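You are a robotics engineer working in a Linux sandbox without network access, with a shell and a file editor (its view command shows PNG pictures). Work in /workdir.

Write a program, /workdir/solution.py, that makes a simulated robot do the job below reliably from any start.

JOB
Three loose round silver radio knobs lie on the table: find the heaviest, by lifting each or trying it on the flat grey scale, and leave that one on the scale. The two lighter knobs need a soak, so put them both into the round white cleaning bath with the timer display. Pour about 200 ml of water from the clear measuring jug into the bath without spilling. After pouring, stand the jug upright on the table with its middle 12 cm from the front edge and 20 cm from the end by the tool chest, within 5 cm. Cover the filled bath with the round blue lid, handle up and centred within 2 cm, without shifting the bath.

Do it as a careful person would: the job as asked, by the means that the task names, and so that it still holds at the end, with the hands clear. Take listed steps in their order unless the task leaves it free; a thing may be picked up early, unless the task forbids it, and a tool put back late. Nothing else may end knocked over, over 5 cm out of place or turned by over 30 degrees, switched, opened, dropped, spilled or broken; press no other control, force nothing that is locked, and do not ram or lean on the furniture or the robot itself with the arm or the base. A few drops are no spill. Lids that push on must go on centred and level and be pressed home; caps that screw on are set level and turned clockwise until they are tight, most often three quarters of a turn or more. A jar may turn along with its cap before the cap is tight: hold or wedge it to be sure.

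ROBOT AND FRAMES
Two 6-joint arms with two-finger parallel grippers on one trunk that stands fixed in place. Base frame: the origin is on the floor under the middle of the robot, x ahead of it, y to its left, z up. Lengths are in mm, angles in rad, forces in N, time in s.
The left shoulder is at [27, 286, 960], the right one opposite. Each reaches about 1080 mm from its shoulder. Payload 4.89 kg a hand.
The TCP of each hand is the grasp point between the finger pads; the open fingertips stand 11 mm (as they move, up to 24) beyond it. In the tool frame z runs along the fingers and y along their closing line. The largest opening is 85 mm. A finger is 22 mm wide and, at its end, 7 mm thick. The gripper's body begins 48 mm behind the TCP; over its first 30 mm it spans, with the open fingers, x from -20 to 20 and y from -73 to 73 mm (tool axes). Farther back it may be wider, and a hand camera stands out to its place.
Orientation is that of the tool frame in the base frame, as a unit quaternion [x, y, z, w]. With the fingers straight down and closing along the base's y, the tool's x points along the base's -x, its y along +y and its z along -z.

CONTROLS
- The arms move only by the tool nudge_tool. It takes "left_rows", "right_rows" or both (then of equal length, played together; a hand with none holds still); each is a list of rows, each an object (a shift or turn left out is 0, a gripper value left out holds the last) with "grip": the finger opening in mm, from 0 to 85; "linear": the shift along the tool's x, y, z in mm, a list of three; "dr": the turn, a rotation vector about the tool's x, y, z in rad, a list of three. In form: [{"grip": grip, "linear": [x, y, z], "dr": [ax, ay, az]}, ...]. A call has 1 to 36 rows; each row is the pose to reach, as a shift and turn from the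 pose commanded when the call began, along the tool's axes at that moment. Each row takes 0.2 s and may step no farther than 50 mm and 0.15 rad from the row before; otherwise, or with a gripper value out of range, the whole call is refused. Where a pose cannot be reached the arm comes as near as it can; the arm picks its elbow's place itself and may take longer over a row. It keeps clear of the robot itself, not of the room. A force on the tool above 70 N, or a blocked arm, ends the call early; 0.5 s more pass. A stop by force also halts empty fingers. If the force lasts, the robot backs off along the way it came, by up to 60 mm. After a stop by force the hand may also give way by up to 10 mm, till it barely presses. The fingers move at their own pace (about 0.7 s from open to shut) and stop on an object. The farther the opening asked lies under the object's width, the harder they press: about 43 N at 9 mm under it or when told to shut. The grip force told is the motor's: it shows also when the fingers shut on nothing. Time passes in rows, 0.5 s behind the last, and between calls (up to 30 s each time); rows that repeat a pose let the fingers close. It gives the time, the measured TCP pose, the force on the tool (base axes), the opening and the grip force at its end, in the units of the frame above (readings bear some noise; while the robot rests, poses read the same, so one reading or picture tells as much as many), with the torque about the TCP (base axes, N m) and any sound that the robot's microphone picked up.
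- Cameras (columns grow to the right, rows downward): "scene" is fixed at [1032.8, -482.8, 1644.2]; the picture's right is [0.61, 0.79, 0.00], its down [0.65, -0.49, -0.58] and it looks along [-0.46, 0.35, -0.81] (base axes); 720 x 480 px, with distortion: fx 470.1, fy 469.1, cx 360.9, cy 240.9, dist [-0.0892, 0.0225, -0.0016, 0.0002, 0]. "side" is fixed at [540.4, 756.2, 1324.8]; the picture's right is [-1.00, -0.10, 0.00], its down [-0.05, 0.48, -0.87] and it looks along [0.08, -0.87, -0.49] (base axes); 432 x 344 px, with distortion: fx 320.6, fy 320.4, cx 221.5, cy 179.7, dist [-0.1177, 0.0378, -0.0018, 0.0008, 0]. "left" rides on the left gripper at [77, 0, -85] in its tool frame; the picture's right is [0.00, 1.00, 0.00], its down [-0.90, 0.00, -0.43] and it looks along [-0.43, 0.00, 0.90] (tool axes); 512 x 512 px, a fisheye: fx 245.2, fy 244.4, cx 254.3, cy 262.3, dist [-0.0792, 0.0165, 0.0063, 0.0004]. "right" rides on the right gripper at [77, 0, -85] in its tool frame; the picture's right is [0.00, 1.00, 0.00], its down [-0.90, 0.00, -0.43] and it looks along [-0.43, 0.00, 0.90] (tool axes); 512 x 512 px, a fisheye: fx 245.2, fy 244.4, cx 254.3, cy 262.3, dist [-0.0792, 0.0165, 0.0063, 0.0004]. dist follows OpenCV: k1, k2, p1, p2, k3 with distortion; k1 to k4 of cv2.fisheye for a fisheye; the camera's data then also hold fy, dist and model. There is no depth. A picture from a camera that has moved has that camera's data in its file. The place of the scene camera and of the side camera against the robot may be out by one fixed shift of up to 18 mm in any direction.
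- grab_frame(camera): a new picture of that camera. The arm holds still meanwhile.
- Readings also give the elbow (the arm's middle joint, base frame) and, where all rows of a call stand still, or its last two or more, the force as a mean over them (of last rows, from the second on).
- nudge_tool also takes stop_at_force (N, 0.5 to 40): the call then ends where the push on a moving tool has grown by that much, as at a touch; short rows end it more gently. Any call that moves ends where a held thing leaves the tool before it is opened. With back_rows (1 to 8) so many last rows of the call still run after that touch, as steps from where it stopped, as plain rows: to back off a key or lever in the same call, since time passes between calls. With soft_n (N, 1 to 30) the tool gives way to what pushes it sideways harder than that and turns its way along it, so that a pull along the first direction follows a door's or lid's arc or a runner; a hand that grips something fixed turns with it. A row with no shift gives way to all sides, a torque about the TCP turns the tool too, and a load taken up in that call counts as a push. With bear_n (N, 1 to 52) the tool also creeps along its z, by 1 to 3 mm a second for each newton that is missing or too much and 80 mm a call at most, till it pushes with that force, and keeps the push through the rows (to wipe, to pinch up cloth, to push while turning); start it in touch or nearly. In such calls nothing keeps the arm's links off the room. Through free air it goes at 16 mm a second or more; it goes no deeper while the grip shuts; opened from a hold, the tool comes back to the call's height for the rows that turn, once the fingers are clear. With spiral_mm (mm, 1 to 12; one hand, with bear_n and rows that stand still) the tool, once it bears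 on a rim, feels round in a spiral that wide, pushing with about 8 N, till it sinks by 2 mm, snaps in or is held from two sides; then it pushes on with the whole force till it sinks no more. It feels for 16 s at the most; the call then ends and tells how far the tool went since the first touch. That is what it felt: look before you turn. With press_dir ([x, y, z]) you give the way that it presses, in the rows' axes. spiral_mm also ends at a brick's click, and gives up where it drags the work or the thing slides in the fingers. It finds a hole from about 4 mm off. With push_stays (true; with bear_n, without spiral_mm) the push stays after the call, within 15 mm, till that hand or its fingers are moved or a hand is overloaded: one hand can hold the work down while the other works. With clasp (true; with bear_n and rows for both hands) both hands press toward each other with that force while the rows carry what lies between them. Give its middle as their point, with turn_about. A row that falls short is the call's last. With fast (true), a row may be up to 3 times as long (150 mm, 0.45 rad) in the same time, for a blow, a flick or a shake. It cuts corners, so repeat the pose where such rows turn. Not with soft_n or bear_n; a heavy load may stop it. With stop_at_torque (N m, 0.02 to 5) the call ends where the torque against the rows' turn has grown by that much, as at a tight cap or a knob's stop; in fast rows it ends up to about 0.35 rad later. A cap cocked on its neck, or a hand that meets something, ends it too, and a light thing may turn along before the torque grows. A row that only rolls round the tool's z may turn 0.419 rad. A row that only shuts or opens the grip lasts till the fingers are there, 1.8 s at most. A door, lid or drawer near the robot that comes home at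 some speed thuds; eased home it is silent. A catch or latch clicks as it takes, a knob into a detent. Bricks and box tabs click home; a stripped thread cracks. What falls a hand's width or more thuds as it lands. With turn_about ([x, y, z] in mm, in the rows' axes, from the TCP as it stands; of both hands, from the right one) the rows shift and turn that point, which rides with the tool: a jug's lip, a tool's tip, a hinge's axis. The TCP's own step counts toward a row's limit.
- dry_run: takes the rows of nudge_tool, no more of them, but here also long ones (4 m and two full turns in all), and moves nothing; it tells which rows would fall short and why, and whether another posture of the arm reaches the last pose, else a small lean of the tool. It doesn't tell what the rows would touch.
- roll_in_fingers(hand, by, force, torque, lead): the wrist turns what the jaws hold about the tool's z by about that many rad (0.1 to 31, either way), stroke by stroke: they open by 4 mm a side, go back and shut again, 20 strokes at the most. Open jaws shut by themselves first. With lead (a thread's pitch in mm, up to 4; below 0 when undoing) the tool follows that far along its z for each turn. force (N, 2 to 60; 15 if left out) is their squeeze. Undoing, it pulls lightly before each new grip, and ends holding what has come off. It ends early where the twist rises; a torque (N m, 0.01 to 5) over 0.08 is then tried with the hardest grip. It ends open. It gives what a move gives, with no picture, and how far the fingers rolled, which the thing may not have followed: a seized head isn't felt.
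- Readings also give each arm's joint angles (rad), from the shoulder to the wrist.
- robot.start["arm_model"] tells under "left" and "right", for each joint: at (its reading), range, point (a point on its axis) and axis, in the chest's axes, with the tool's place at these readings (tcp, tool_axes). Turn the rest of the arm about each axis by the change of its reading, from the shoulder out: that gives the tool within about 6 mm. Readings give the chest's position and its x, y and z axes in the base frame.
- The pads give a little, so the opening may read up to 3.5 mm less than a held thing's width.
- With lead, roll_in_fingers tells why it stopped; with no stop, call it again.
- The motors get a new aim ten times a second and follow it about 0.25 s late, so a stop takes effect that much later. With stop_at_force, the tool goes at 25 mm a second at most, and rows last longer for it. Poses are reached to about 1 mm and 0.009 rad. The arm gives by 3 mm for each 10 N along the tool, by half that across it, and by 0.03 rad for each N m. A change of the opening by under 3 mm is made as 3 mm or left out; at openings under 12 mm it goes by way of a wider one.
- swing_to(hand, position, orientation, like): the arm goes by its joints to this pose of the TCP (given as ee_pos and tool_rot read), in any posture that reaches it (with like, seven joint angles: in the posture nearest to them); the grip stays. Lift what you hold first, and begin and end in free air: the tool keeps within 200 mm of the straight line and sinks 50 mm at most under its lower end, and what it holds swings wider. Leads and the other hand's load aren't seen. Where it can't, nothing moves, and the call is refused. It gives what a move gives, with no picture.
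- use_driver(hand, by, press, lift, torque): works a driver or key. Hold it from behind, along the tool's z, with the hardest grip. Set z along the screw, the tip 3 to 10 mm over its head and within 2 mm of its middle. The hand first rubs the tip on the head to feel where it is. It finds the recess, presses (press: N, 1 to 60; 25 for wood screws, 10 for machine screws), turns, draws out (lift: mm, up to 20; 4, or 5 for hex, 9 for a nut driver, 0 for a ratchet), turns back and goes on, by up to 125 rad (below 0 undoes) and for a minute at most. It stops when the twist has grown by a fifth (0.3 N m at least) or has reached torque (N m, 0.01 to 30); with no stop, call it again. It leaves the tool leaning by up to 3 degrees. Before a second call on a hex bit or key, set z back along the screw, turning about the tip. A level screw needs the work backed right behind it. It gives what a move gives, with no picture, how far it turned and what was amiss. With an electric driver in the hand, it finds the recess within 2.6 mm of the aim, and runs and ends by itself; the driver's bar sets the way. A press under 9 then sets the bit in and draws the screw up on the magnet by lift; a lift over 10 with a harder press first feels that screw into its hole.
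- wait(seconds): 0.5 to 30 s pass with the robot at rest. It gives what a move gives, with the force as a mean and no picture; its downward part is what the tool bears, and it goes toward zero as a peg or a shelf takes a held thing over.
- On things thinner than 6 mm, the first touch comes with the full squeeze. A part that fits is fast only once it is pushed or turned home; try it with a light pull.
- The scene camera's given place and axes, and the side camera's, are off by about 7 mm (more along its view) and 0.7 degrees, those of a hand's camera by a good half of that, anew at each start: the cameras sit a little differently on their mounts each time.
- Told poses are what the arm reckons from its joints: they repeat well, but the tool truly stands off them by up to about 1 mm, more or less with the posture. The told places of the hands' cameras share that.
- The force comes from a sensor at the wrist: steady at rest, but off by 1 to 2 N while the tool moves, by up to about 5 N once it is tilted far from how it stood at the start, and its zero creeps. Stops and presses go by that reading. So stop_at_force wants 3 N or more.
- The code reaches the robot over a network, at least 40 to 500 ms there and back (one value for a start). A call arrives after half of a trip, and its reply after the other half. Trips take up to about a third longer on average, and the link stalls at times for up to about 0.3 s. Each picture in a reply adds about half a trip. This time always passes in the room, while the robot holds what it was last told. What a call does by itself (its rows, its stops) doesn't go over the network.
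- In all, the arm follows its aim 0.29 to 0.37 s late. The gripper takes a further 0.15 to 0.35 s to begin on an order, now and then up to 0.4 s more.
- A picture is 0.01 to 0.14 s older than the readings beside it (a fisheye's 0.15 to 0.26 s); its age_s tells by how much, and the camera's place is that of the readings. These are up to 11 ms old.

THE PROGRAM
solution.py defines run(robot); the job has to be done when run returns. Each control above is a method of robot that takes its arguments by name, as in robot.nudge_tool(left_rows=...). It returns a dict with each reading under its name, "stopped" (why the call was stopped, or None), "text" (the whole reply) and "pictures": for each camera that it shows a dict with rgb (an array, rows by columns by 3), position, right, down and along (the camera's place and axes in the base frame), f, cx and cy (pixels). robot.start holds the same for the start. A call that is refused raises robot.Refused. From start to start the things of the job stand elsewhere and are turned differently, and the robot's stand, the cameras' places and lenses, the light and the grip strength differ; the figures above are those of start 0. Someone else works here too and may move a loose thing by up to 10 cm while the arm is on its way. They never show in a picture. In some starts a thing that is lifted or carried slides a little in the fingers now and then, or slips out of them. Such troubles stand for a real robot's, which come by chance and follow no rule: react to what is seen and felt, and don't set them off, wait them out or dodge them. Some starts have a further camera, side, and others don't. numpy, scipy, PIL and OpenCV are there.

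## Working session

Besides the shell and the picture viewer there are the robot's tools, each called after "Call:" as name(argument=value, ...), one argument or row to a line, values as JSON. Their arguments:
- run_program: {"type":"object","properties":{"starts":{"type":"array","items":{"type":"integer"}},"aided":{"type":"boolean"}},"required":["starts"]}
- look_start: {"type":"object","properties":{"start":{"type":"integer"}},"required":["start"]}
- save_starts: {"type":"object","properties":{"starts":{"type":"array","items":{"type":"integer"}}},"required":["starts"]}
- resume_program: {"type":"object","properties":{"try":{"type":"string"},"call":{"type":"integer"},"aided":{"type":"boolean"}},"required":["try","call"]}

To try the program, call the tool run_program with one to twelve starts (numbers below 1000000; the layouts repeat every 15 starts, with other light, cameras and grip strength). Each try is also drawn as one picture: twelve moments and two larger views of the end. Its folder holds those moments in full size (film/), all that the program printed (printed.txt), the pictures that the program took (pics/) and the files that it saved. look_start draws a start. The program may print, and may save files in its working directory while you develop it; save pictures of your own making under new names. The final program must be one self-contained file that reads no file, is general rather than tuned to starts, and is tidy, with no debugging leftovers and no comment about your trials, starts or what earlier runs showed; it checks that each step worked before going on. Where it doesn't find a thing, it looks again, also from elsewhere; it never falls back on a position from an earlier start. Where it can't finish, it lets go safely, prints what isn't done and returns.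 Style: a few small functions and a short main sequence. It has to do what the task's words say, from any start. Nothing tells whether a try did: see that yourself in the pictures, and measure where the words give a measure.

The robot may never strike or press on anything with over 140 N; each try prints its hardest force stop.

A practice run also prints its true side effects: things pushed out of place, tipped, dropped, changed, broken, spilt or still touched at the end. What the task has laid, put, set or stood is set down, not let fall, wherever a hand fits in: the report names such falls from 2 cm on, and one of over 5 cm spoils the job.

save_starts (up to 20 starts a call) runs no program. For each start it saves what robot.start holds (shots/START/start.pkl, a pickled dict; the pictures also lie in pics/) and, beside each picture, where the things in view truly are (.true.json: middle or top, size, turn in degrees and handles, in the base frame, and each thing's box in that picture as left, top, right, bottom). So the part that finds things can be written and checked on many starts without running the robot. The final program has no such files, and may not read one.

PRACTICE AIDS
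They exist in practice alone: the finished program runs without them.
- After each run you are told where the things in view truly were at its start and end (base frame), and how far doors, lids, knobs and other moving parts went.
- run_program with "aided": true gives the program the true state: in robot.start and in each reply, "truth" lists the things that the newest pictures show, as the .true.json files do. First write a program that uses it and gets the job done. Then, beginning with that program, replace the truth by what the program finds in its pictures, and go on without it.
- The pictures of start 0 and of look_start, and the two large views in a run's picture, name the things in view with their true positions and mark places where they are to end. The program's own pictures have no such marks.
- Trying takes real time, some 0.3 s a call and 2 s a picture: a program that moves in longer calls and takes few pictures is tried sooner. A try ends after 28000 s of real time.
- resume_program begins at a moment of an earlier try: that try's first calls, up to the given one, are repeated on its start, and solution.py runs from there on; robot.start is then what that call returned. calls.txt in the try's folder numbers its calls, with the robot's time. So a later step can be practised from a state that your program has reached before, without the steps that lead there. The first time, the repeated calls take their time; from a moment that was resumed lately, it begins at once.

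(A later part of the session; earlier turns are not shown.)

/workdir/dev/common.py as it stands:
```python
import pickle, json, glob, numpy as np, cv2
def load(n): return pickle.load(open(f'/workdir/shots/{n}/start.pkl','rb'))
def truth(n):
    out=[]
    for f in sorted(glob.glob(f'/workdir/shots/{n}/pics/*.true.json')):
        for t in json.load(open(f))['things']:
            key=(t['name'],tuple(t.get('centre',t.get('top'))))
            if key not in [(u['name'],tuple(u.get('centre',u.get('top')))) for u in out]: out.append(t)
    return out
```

View /workdir/dev/scene0.png

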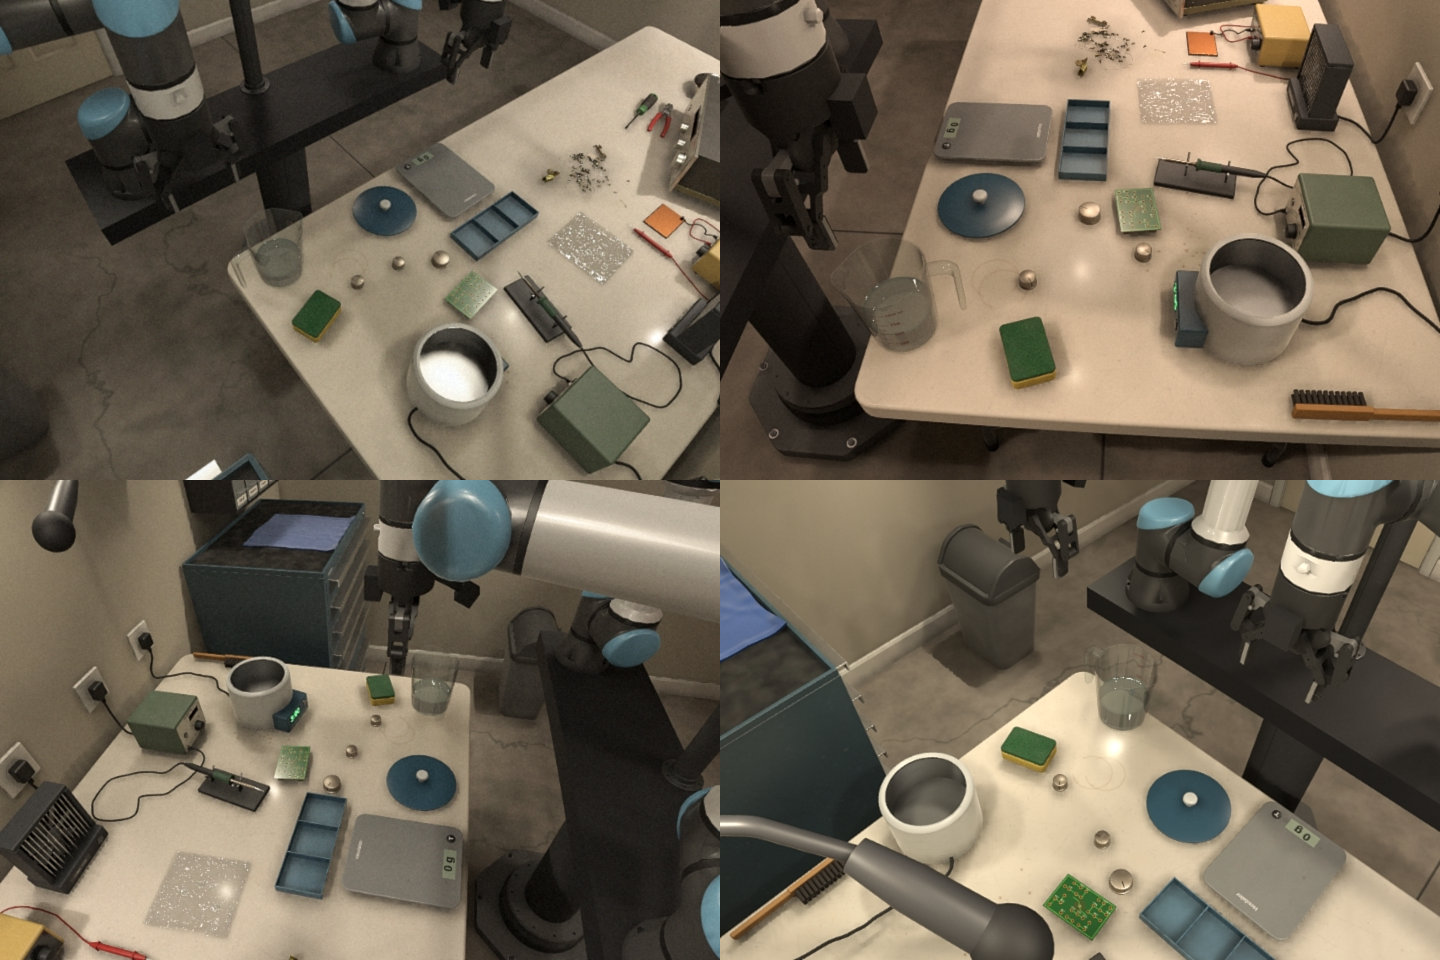

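View /workdir/dev/scene1.png

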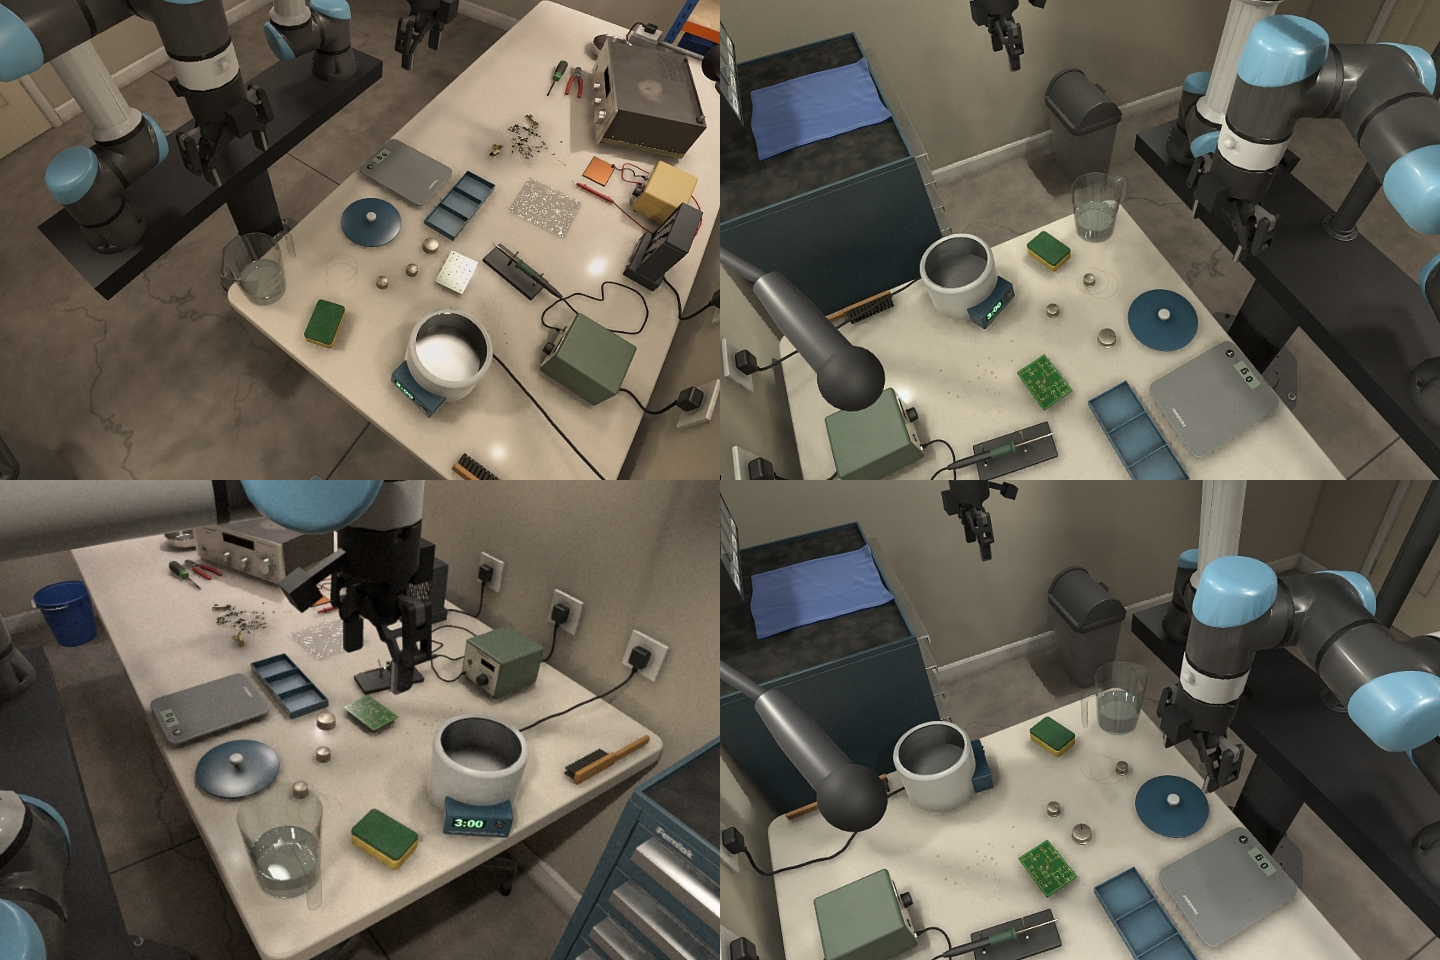

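View /workdir/dev/scene2.png

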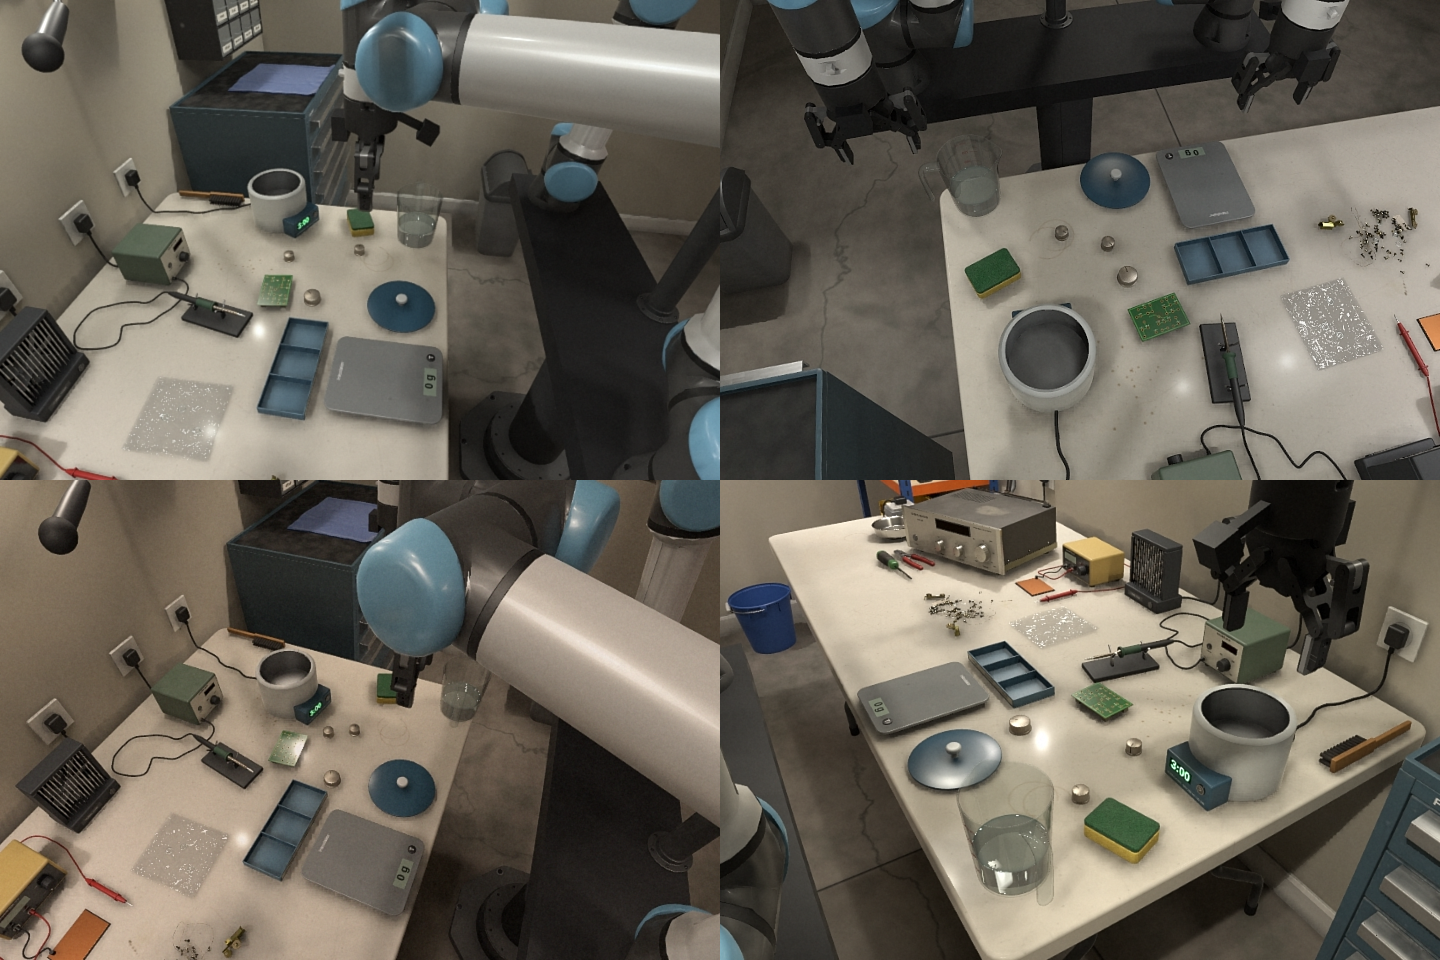

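View /workdir/dev/scene3.png

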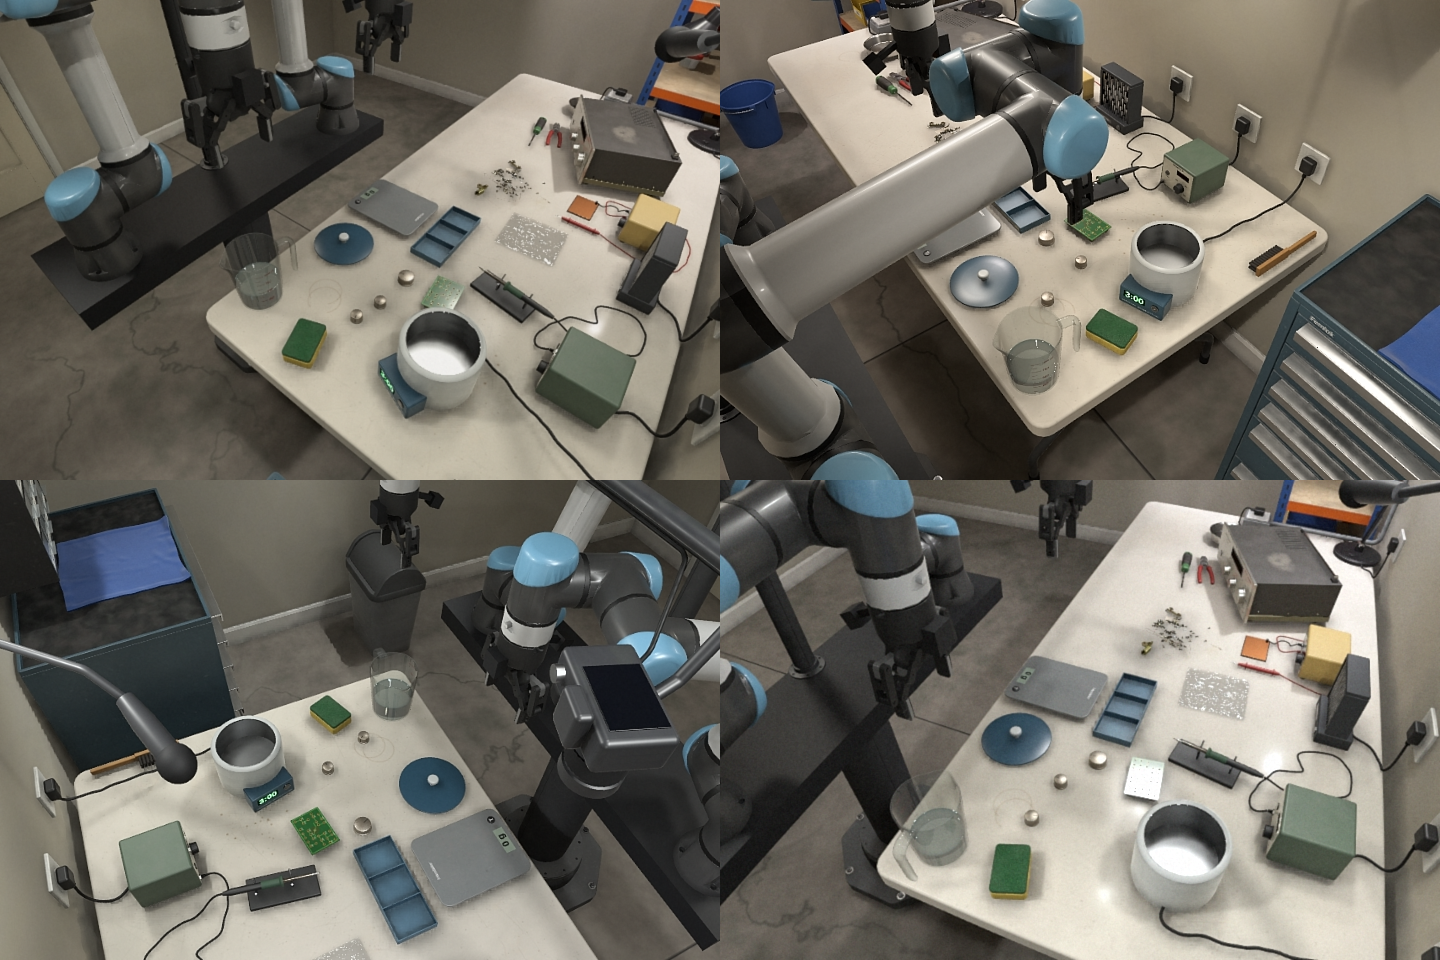

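```bash
cd /workdir; python3 -c "
import sys; sys.path.insert(0,'/workdir/dev')
from common import *
ims=[load(n)['pictures']['right']['rgb'] for n in [1,2,4,7,9,13]]
cv2.imwrite(f'/workdir/dev/r.png',np.vstack([np.hstack(ims[:3]),np.hstack(ims[3:])])[:,:,::-1])
for n in range(20):
    p=load(n)['pictures']
    print(n,[(c,p[c]['rgb'].shape[:2],p[c]['f'],p[c]['model']) for c in p], p['side']['position'])
"
```

```text
0 [('scene', (480, 720), 470.1, 'radial'), ('right', (512, 512), 245.2, 'fisheye'), ('left', (512, 512), 245.2, 'fisheye'), ('side', (344, 432), 320.6, 'radial')] [ 540.4  756.2 1324.8]
1 [('scene', (480, 720), 590.8, 'radial'), ('right', (512, 512), 245.2, 'fisheye'), ('left', (512, 512), 245.2, 'fisheye'), ('side', (344, 432), 423.9, 'radial')] [   5.7  962.7 1247. ]
2 [('scene', (480, 720), 426.6, 'radial'), ('right', (512, 512), 245.2, 'fisheye'), ('left', (512, 512), 245.2, 'fisheye'), ('side', (344, 432), 423.9, 'radial')] [ 374.2 1188.1 1223.6]
3 [('scene', (480, 720), 590.8, 'radial'), ('right', (512, 512), 245.2, 'fisheye'), ('left', (512, 512), 245.2, 'fisheye'), ('side', (344, 432), 370.6, 'radial')] [ 231.5 -845.8 1335.4]
4 [('scene', (480, 720), 424.0, 'radial'), ('right', (512, 512), 245.2, 'fisheye'), ('left', (512, 512), 245.2, 'fisheye'), ('side', (344, 432), 381.5, 'radial')] [1049.2  718.6 1195.2]
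5 [('scene', (480, 720), 474.8, 'radial'), ('right', (512, 512), 245.2, 'fisheye'), ('left', (512, 512), 245.2, 'fisheye'), ('side', (344, 432), 296.9, 'radial')] [ 251.5  634.7 1302.3]
6 [('scene', (480, 720), 543.5, 'radial'), ('right', (512, 512), 245.2, 'fisheye'), ('left', (512, 512), 245.2, 'fisheye'), ('side', (344, 432), 423.9, 'radial')] [  522.  -1292.4  1324.6]
7 [('scene', (480, 720), 493.6, 'radial'), ('right', (512, 512), 245.2, 'fisheye'), ('left', (512, 512), 245.2, 'fisheye'), ('side', (344, 432), 423.9, 'radial')] [  96.5 1425.  1415.3]
8 [('scene', (480, 720), 412.5, 'radial'), ('right', (512, 512), 245.2, 'fisheye'), ('left', (512, 512), 245.2, 'fisheye'), ('side', (344, 432), 423.9, 'radial')] [  32.3 1399.2 1418.1]
9 [('scene', (480, 720), 502.3, 'radial'), ('right', (512, 512), 245.2, 'fisheye'), ('left', (512, 512), 245.2, 'fisheye'), ('side', (344, 432), 332.2, 'radial')] [ 257.4  689.  1250.3]
10 [('scene', (480, 720), 404.2, 'radial'), ('right', (512, 512), 245.2, 'fisheye'), ('left', (512, 512), 245.2, 'fisheye'), ('side', (344, 432), 360.6, 'radial')] [ 122.7 -672.8 1221.1]
11 [('scene', (480, 720), 590.8, 'radial'), ('right', (512, 512), 245.2, 'fisheye'), ('left', (512, 512), 245.2, 'fisheye'), ('side', (344, 432), 300.0, 'radial')] [ 182.5  663.  1275. ]
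12 [('scene', (480, 720), 419.7, 'radial'), ('right', (512, 512), 245.2, 'fisheye'), ('left', (512, 512), 245.2, 'fisheye'), ('side', (344, 432), 335.5, 'radial')] [ 469.8  800.1 1199. ]
13 [('scene', (480, 720), 590.8, 'radial'), ('right', (512, 512), 245.2, 'fisheye'), ('left', (512, 512), 245.2, 'fisheye'), ('side', (344, 432), 343.1, 'radial')] [ 289.3 -797.3 1189.1]
14 [('scene', (480, 720), 590.8, 'radial'), ('right', (512, 512), 245.2, 'fisheye'), ('left', (512, 512), 245.2, 'fisheye'), ('side', (344, 432), 389.2, 'radial')] [ 924.9  715.6 1139.5]
15 [('scene', (480, 720), 499.8, 'radial'), ('right', (512, 512), 245.2, 'fisheye'), ('left', (512, 512), 245.2, 'fisheye'), ('side', (344, 432), 386.9, 'radial')] [ 968.2  766.3 1147.7]
16 [('scene', (480, 720), 411.8, 'radial'), ('right', (512, 512), 245.2, 'fisheye'), ('left', (512, 512), 245.2, 'fisheye'), ('side', (344, 432), 331.8, 'radial')] [ 282.6 -727.3 1310.8]
17 [('scene', (480, 720), 580.4, 'radial'), ('right', (512, 512), 245.2, 'fisheye'), ('left', (512, 512), 245.2, 'fisheye'), ('side', (344, 432), 423.9, 'radial')] [-131.9  873.1 1327.2]
18 [('scene', (480, 720), 449.2, 'radial'), ('right', (512, 512), 245.2, 'fisheye'), ('left', (512, 512), 245.2, 'fisheye'), ('side', (344, 432), 350.9, 'radial')] [ 335.3  747.1 1142.1]
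19 [('scene', (480, 720), 431.4, 'radial'), ('right', (512, 512), 245.2, 'fisheye'), ('left', (512, 512), 245.2, 'fisheye'), ('side', (344, 432), 341.1, 'radial')] [ 293.3 -763.8 1284.5]
```

View /workdir/dev/r.png

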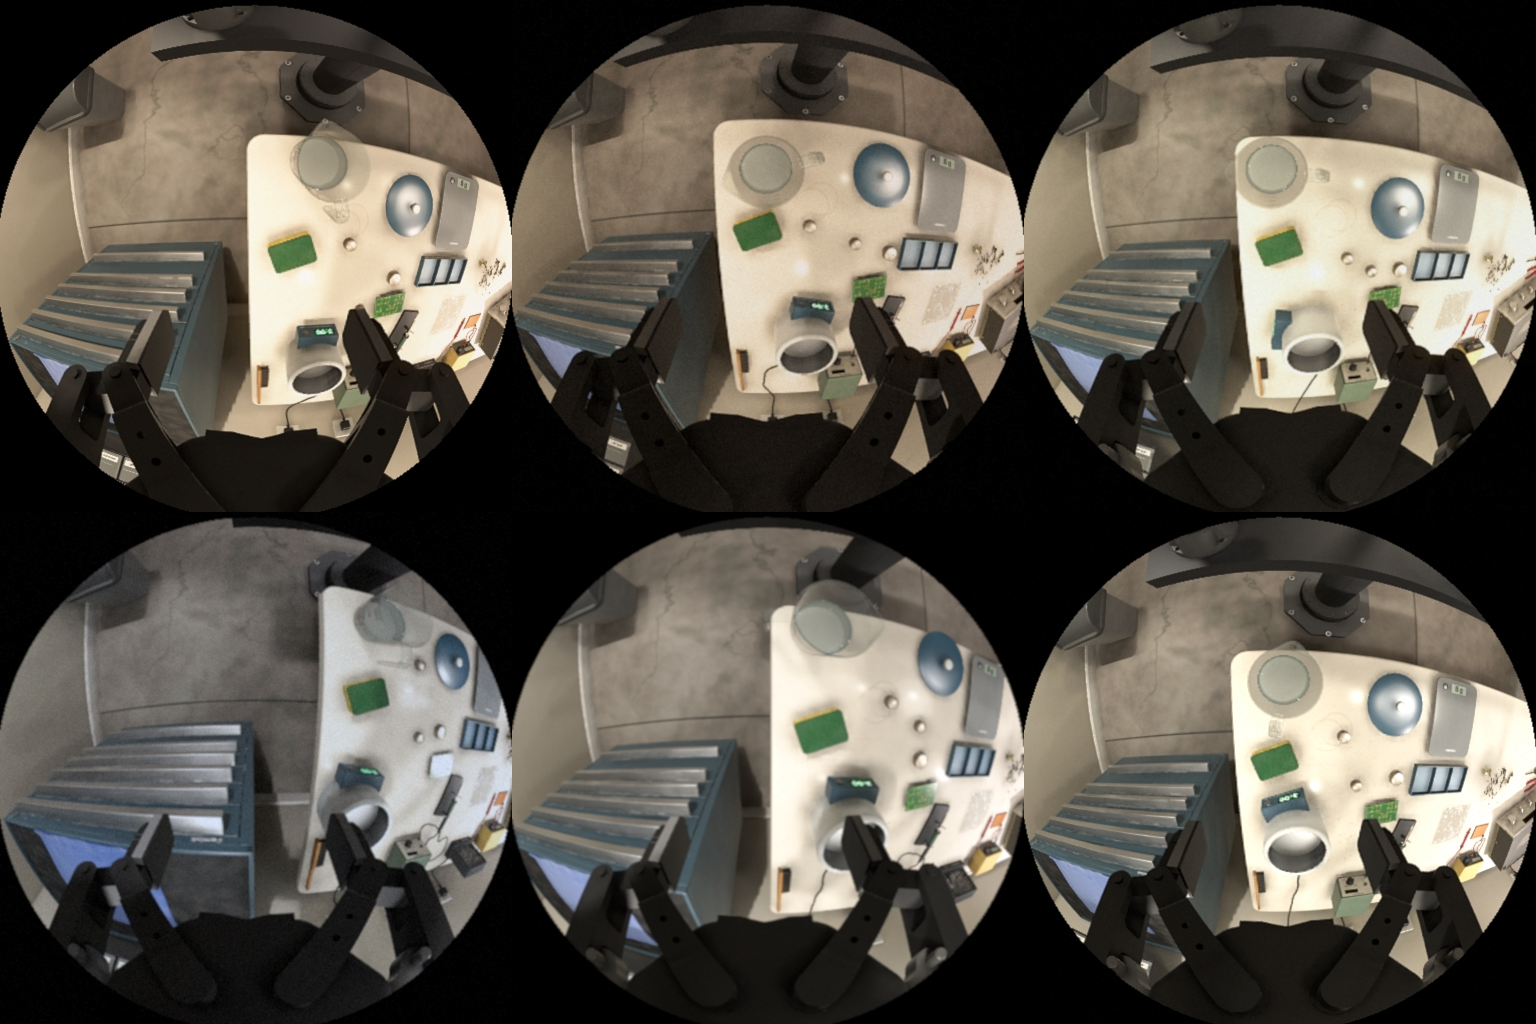

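```bash
cd /workdir; cat > dev/lib0.py <<'E'
import numpy as np, cv2, pickle
from scipy.spatial.transform import Rotation as Rot
DOWN=np.diag([-1.,1.,-1.])
def Rz(a): return Rot.from_rotvec([0,0,a]).as_matrix()
def Ry(a): return Rot.from_rotvec([0,a,0]).as_matrix()
def Rx(a): return Rot.from_rotvec([a,0,0]).as_matrix()
def down(yaw=0.): return Rz(yaw)@DOWN
class Arm:
    def __init__(s,robot,side):
        s.robot,s.side=robot,side; s.take(robot.start); s.n=0
    def take(s,r):
        s.r=r
        if s.side+'_ee_pos' in r:
            s.p=np.array(r[s.side+'_ee_pos'],float); s.R=Rot.from_quat(r[s.side+'_tool_rot']).as_matrix()
            s.f=np.array(r[s.side+'_ft_force']); s.t=np.array(r[s.side+'_wrist_torque']); s.w=r[s.side+'_gripper_width']
            s.q=r[s.side+'_joint angles']; s.gf=r[s.side+'_grasp_force']
        return r
    def say(s,tag=''):
        print(tag,'t',s.r.get('time'),'p',s.p,'f',s.f,'tq',s.t,'w',s.w,'gf',s.gf,'q',s.q,'stop',s.r['stopped'])
    def move(s,p=None,R=None,grip=None,step=35,turn=0.12,hold=0,**kw):
        p=s.p if p is None else np.array(p,float); R=s.R if R is None else R
        while True:
            d=s.R.T@(p-s.p); w=Rot.from_matrix(s.R.T@R).as_rotvec()
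            n=max(1,int(np.ceil(max(np.linalg.norm(d)/step,np.linalg.norm(w)/turn))))
            fr=[min(1,(i+1)/n) for i in range(n+hold)]
            rows=[{'linear':(d*f).tolist(),'dr':(w*f).tolist()} for f in fr[:36]]
            if grip is not None:
                for r in rows: r['grip']=grip
            r=s.take(s.robot.nudge_tool(**{s.side+'_rows':rows},**kw))
            if r['stopped'] or len(fr)<=36: return r
    def grip(s,g,n=2):
        return s.take(s.robot.nudge_tool(**{s.side+'_rows':[{'grip':g}]*n}))
    def wait(s,t): return s.take(s.robot.wait(seconds=t))
    def look(s,cam=None):
        cam=cam or s.side
        r=s.robot.grab_frame(camera=cam); s.truth=r.get('truth'); return r['pictures'][cam]
def things(r,name):
    return [t for t in (r['truth']['things'] if isinstance(r['truth'],dict) else r['truth']) if name in t['name']]
def jug_of(t):
    a=np.radians(t['yaw']); h=np.array([np.cos(a),np.sin(a)])
    return np.array(t['centre'][:2])-15*h,a
def bath_of(t):
    a=np.radians(t['yaw']+90); return np.array(t['centre'][:2])+12*np.array([np.cos(a),np.sin(a)])
E
cat > dev/e1.py <<'E'
def run(robot):
    print(type(robot), [a for a in dir(robot) if not a.startswith('_')])
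    print(robot.start['truth'])
    R=Arm(robot,'right'); L=Arm(robot,'left')
    st=robot.start
    L.move([450,480,1150],down()); L.say('L')
    print(L.r['text']); print(list(L.r['pictures']))
    jug,ja=jug_of(things(st,'jug')[0]); bath=bath_of(things(st,'ultrasonic')[0])
    pan=np.array(things(st,'pan')[0]['top'])
    for p in ([520,-150,1100],[jug[0]+77,jug[1],1000],[jug[0]+77,jug[1],930],[jug[0]+77,jug[1]+120,950],[bath[0]+77,bath[1],950],[bath[0],bath[1],950]):
        R.move(p,down()); R.say('view'); R.look()
    for k in things(st,'knob'):
        c=np.array(k['centre'])
        R.move([c[0],c[1],950],down(),grip=70)
        R.move([c[0],c[1],830],down()); R.look()
        for i in range(3): R.wait(2); R.say('empty')
        print(R.r['text'])
        R.move([c[0],c[1],765],down(),step=20); R.say('down')
        R.grip(0); R.say('grip')
        R.move([c[0],c[1],830],down()); R.look()
        for i in range(3): R.wait(2); R.say('held')
        R.move([pan[0],pan[1],830],down())
        R.move([pan[0],pan[1],790],down())
        R.move([pan[0],pan[1],775],down(),step=2,stop_at_force=4); R.say('touch'); print(R.r['text'])
        R.grip(70)
        R.move([pan[0],pan[1],830],down()); R.wait(1); R.look(); print(R.truth)
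        R.move([pan[0],pan[1],783],down()); R.grip(0); R.say('grip')
        R.move([pan[0],pan[1],830],down())
        R.move([c[0],c[1],830],down()); R.move([c[0],c[1],766],down(),step=20); R.grip(70);R.move([c[0],c[1],830],down())
E
cat dev/lib0.py dev/e1.py > solution.py
```

```text
(no output)
```

Call:
run_program(
  starts=[2],
  aided=true,
)

```text
start 2: the program ran to its end; ended at 156 s after 94 calls; force stops 0; side effects: none; picture: runs/002_start2/film.png
truly, at the start (base frame, mm): pulled tuning knob middle [676.0, 116.0, 749.0], turned 69.0 degrees; parts scale pan top [513.0, 270.0, 758.0], turned -90.0 degrees; pulled tone knob middle [653.0, 12.0, 749.0], turned 116.0 degrees; ultrasonic bath middle [902.0, -97.0, 800.0], turned -101.0 degrees; pulled tone knob middle [613.0, -104.0, 749.0], turned 142.0 degrees; water jug middle [477.0, -188.0, 812.0], turned 106.0 degrees; table end top [480.0, -130.0, 740.0], turned -90.0 degrees; bath lid middle [480.0, 70.0, 756.0], turned -90.0 degrees; parts scale tare button middle [409.0, 215.0, 759.0], slid to -0.0 (shut 0.0, open 2.0); parts scale middle [495.0, 270.0, 749.0], turned -90.0 degrees; sponge middle [620.0, -220.0, 756.0]; sorting tray middle [678.0, 265.0, 750.0], turned -90.0 degrees
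truly, at the end (base frame, mm): pulled tuning knob middle [679.0, 131.0, 750.0], turned 62.0 degrees; parts scale pan top [513.0, 270.0, 758.0], turned -90.0 degrees; pulled tone knob middle [653.0, 12.0, 749.0], turned 117.0 degrees; ultrasonic bath middle [902.0, -97.0, 800.0], turned -101.0 degrees; pulled tone knob middle [639.0, -58.0, 749.0], turned 140.0 degrees; water jug middle [477.0, -188.0, 812.0], turned 106.0 degrees; table end top [480.0, -130.0, 740.0], turned -90.0 degrees; bath lid middle [480.0, 70.0, 756.0], turned -90.0 degrees; sponge middle [620.0, -220.0, 756.0]; bath start button middle [804.0, -114.0, 774.0], slid to -0.0 (shut 0.0, open 2.0); tuner circuit board middle [780.0, 75.0, 749.0], turned -82.0 degrees; sorting tray middle [680.0, 262.0, 750.0], turned -89.0 degrees; parts scale tare button middle [409.0, 215.0, 759.0], slid to -0.0 (shut 0.0, open 2.0); soldering iron rest middle [890.0, 170.0, 766.0], turned -10.0 degrees; parts scale middle [495.0, 270.0, 749.0], turned -90.0 degrees; soldering iron middle [909.0, 166.0, 780.0], turned -10.0 degrees
truly, parts that move: parts scale tare button slides from 0 (shut) to 2 (open) mm: -0 at the start, -0 to -0 on the way, -0 at the end; dial cord pulley turns from 0 (shut) to 360 (open) degrees: 0 at the start, 0 to 0 on the way, 0 at the end; bath start button slides from 0 (shut) to 2 (open) mm: -0 at the start, -0 to -0 on the way, -0 at the end; soldering station heat knob turns from 0 (shut) to 270 (open) degrees: 0 at the start, 0 to 0 on the way, 0 at the end; dial cord pulley turns from 0 (shut) to 360 (open) degrees: 0 at the start, 0 to 0 on the way, 0 at the end; dial cord pulley turns from 0 (shut) to 360 (open) degrees: -0 at the start, -0 to -0 on the way, -0 at the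 end; dial cord pulley turns from 0 (shut) to 360 (open) degrees: -0 at the start, -0 to -0 on the way, -0 at the end
: 62.0, 'tilt': 0, 'foot_top_z': [740.0, 759.0]}, {'name': 'parts scale pan', 'top': [513.0, 270.0, 758.0], 'size': [146.0, 140.0], 'yaw': -90.0}, {'name': 'pulled tone knob', 'centre': [653.0, 12.0, 749.0], 'size': [29.0, 29.0, 19.0], 'yaw': 117.0, 'tilt': 0, 'foot_top_z': [740.0, 759.0]}, {'name': 'ultrasonic bath', 'centre': [902.0, -97.0, 800.0], 'size': [160.0, 184.0, 120.0], 'yaw': -101.0, 'tilt': 0, 'foot_top_z': [740.0, 860.0]}, {'name': 'pulled tone knob', 'centre': [639.0, -58.0, 749.0], 'size': [29.0, 29.0, 19.0], 'yaw': 140.0, 'tilt': 0, 'foot_top_z': [740.0, 759.0]}, {'name': 'water jug', 'centre': [477.0, -188.0, 812.0], 'size': [173.0, 120.0, 145.0], 'yaw': 106.0, 'tilt': 0, 'foot_top_z': [740.0, 885.0], 'handles': [[454.0, -111.0, 820.0]]}, {'name': 'table end', 'top': [480.0, -130.0, 740.0], 'size': [320.0, 180.0], 'yaw': -90.0}, {'name': 'bath lid', 'centre': [480.0, 70.0, 756.0], 'size': [158.0, 158.0, 32.0], 'yaw': -90.0, 'tilt': 0, 'foot_top_z': [740.0, 772.0], 'handles': [[480.0, 70.0, 768.0]]}, {'name': 'parts scale', 'centre': [495.0, 270.0, 749.0], 'size': [170.0, 220.0, 18.0], 'yaw': -90.0, 'tilt': 0, 'foot_top_z': [740.0, 758.0]}, {'name': 'parts scale tare button', 'centre': [409.0, 215.0, 759.0], 'handles': [[409.0, 215.0, 761.0]], 'moves': 'slides', 'axis': [0.0, 0.0, -1.0], 'now': -0.0, 'shut_open': [0.0, 2.0]}, {'name': 'sorting tray', 'centre': [680.0, 262.0, 750.0], 'size': [220.0, 90.0, 20.0], 'yaw': -89.0, 'tilt': 0, 'foot_top_z': [740.0, 760.0]}, {'name': 'dial cord pulley', 'centre': [647.0, 515.0, 756.0], 'moves': 'turns', 'axis': [-0.01, 0.0, 1.0], 'pivot': [647.0, 515.0, 754.0], 'now': 0.0, 'shut_open': [0.0, 360.0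]}, {'name': 'three pulley bracket', 'centre': [655.0, 512.0, 753.0], 'size': [56.0, 27.0, 27.0], 'yaw': -90.0, 'tilt': 0, 'foot_top_z': [740.0, 767.0]}, {'name': 'dial cord pulley', 'centre': [656.0, 517.0, 747.0], 'moves': 'turns', 'axis': [-0.96, 0.29, -0.01], 'pivot': [658.0, 517.0, 747.0], 'now': -0.0, 'shut_open': [0.0, 360.0]}, {'name': 'dial cord pulley', 'centre': [657.0, 533.0, 744.0], 'moves': 'turns', 'axis': [0.01, 0.0, -1.0], 'pivot': [657.0, 533.0, 746.0], 'now': -0.0, 'shut_open': [0.0, 360.0]}, {'name': 'tuner circuit board', 'centre': [780.0, 75.0, 749.0], 'size': [100.0, 70.0, 18.0], 'yaw': -82.0, 'tilt': 0, 'foot_top_z': [740.0, 758.0]}]
grip t 147.0 p [513.2 270.2 783.3] f [-0.2 -0.7  0.1] tq [ 0.1  -0.04  0.03] w 0.0 gf 32.3 q [0.827, 1.002, 0.0, 1.004, 2.009, 1.576, 0.826] stop None
```

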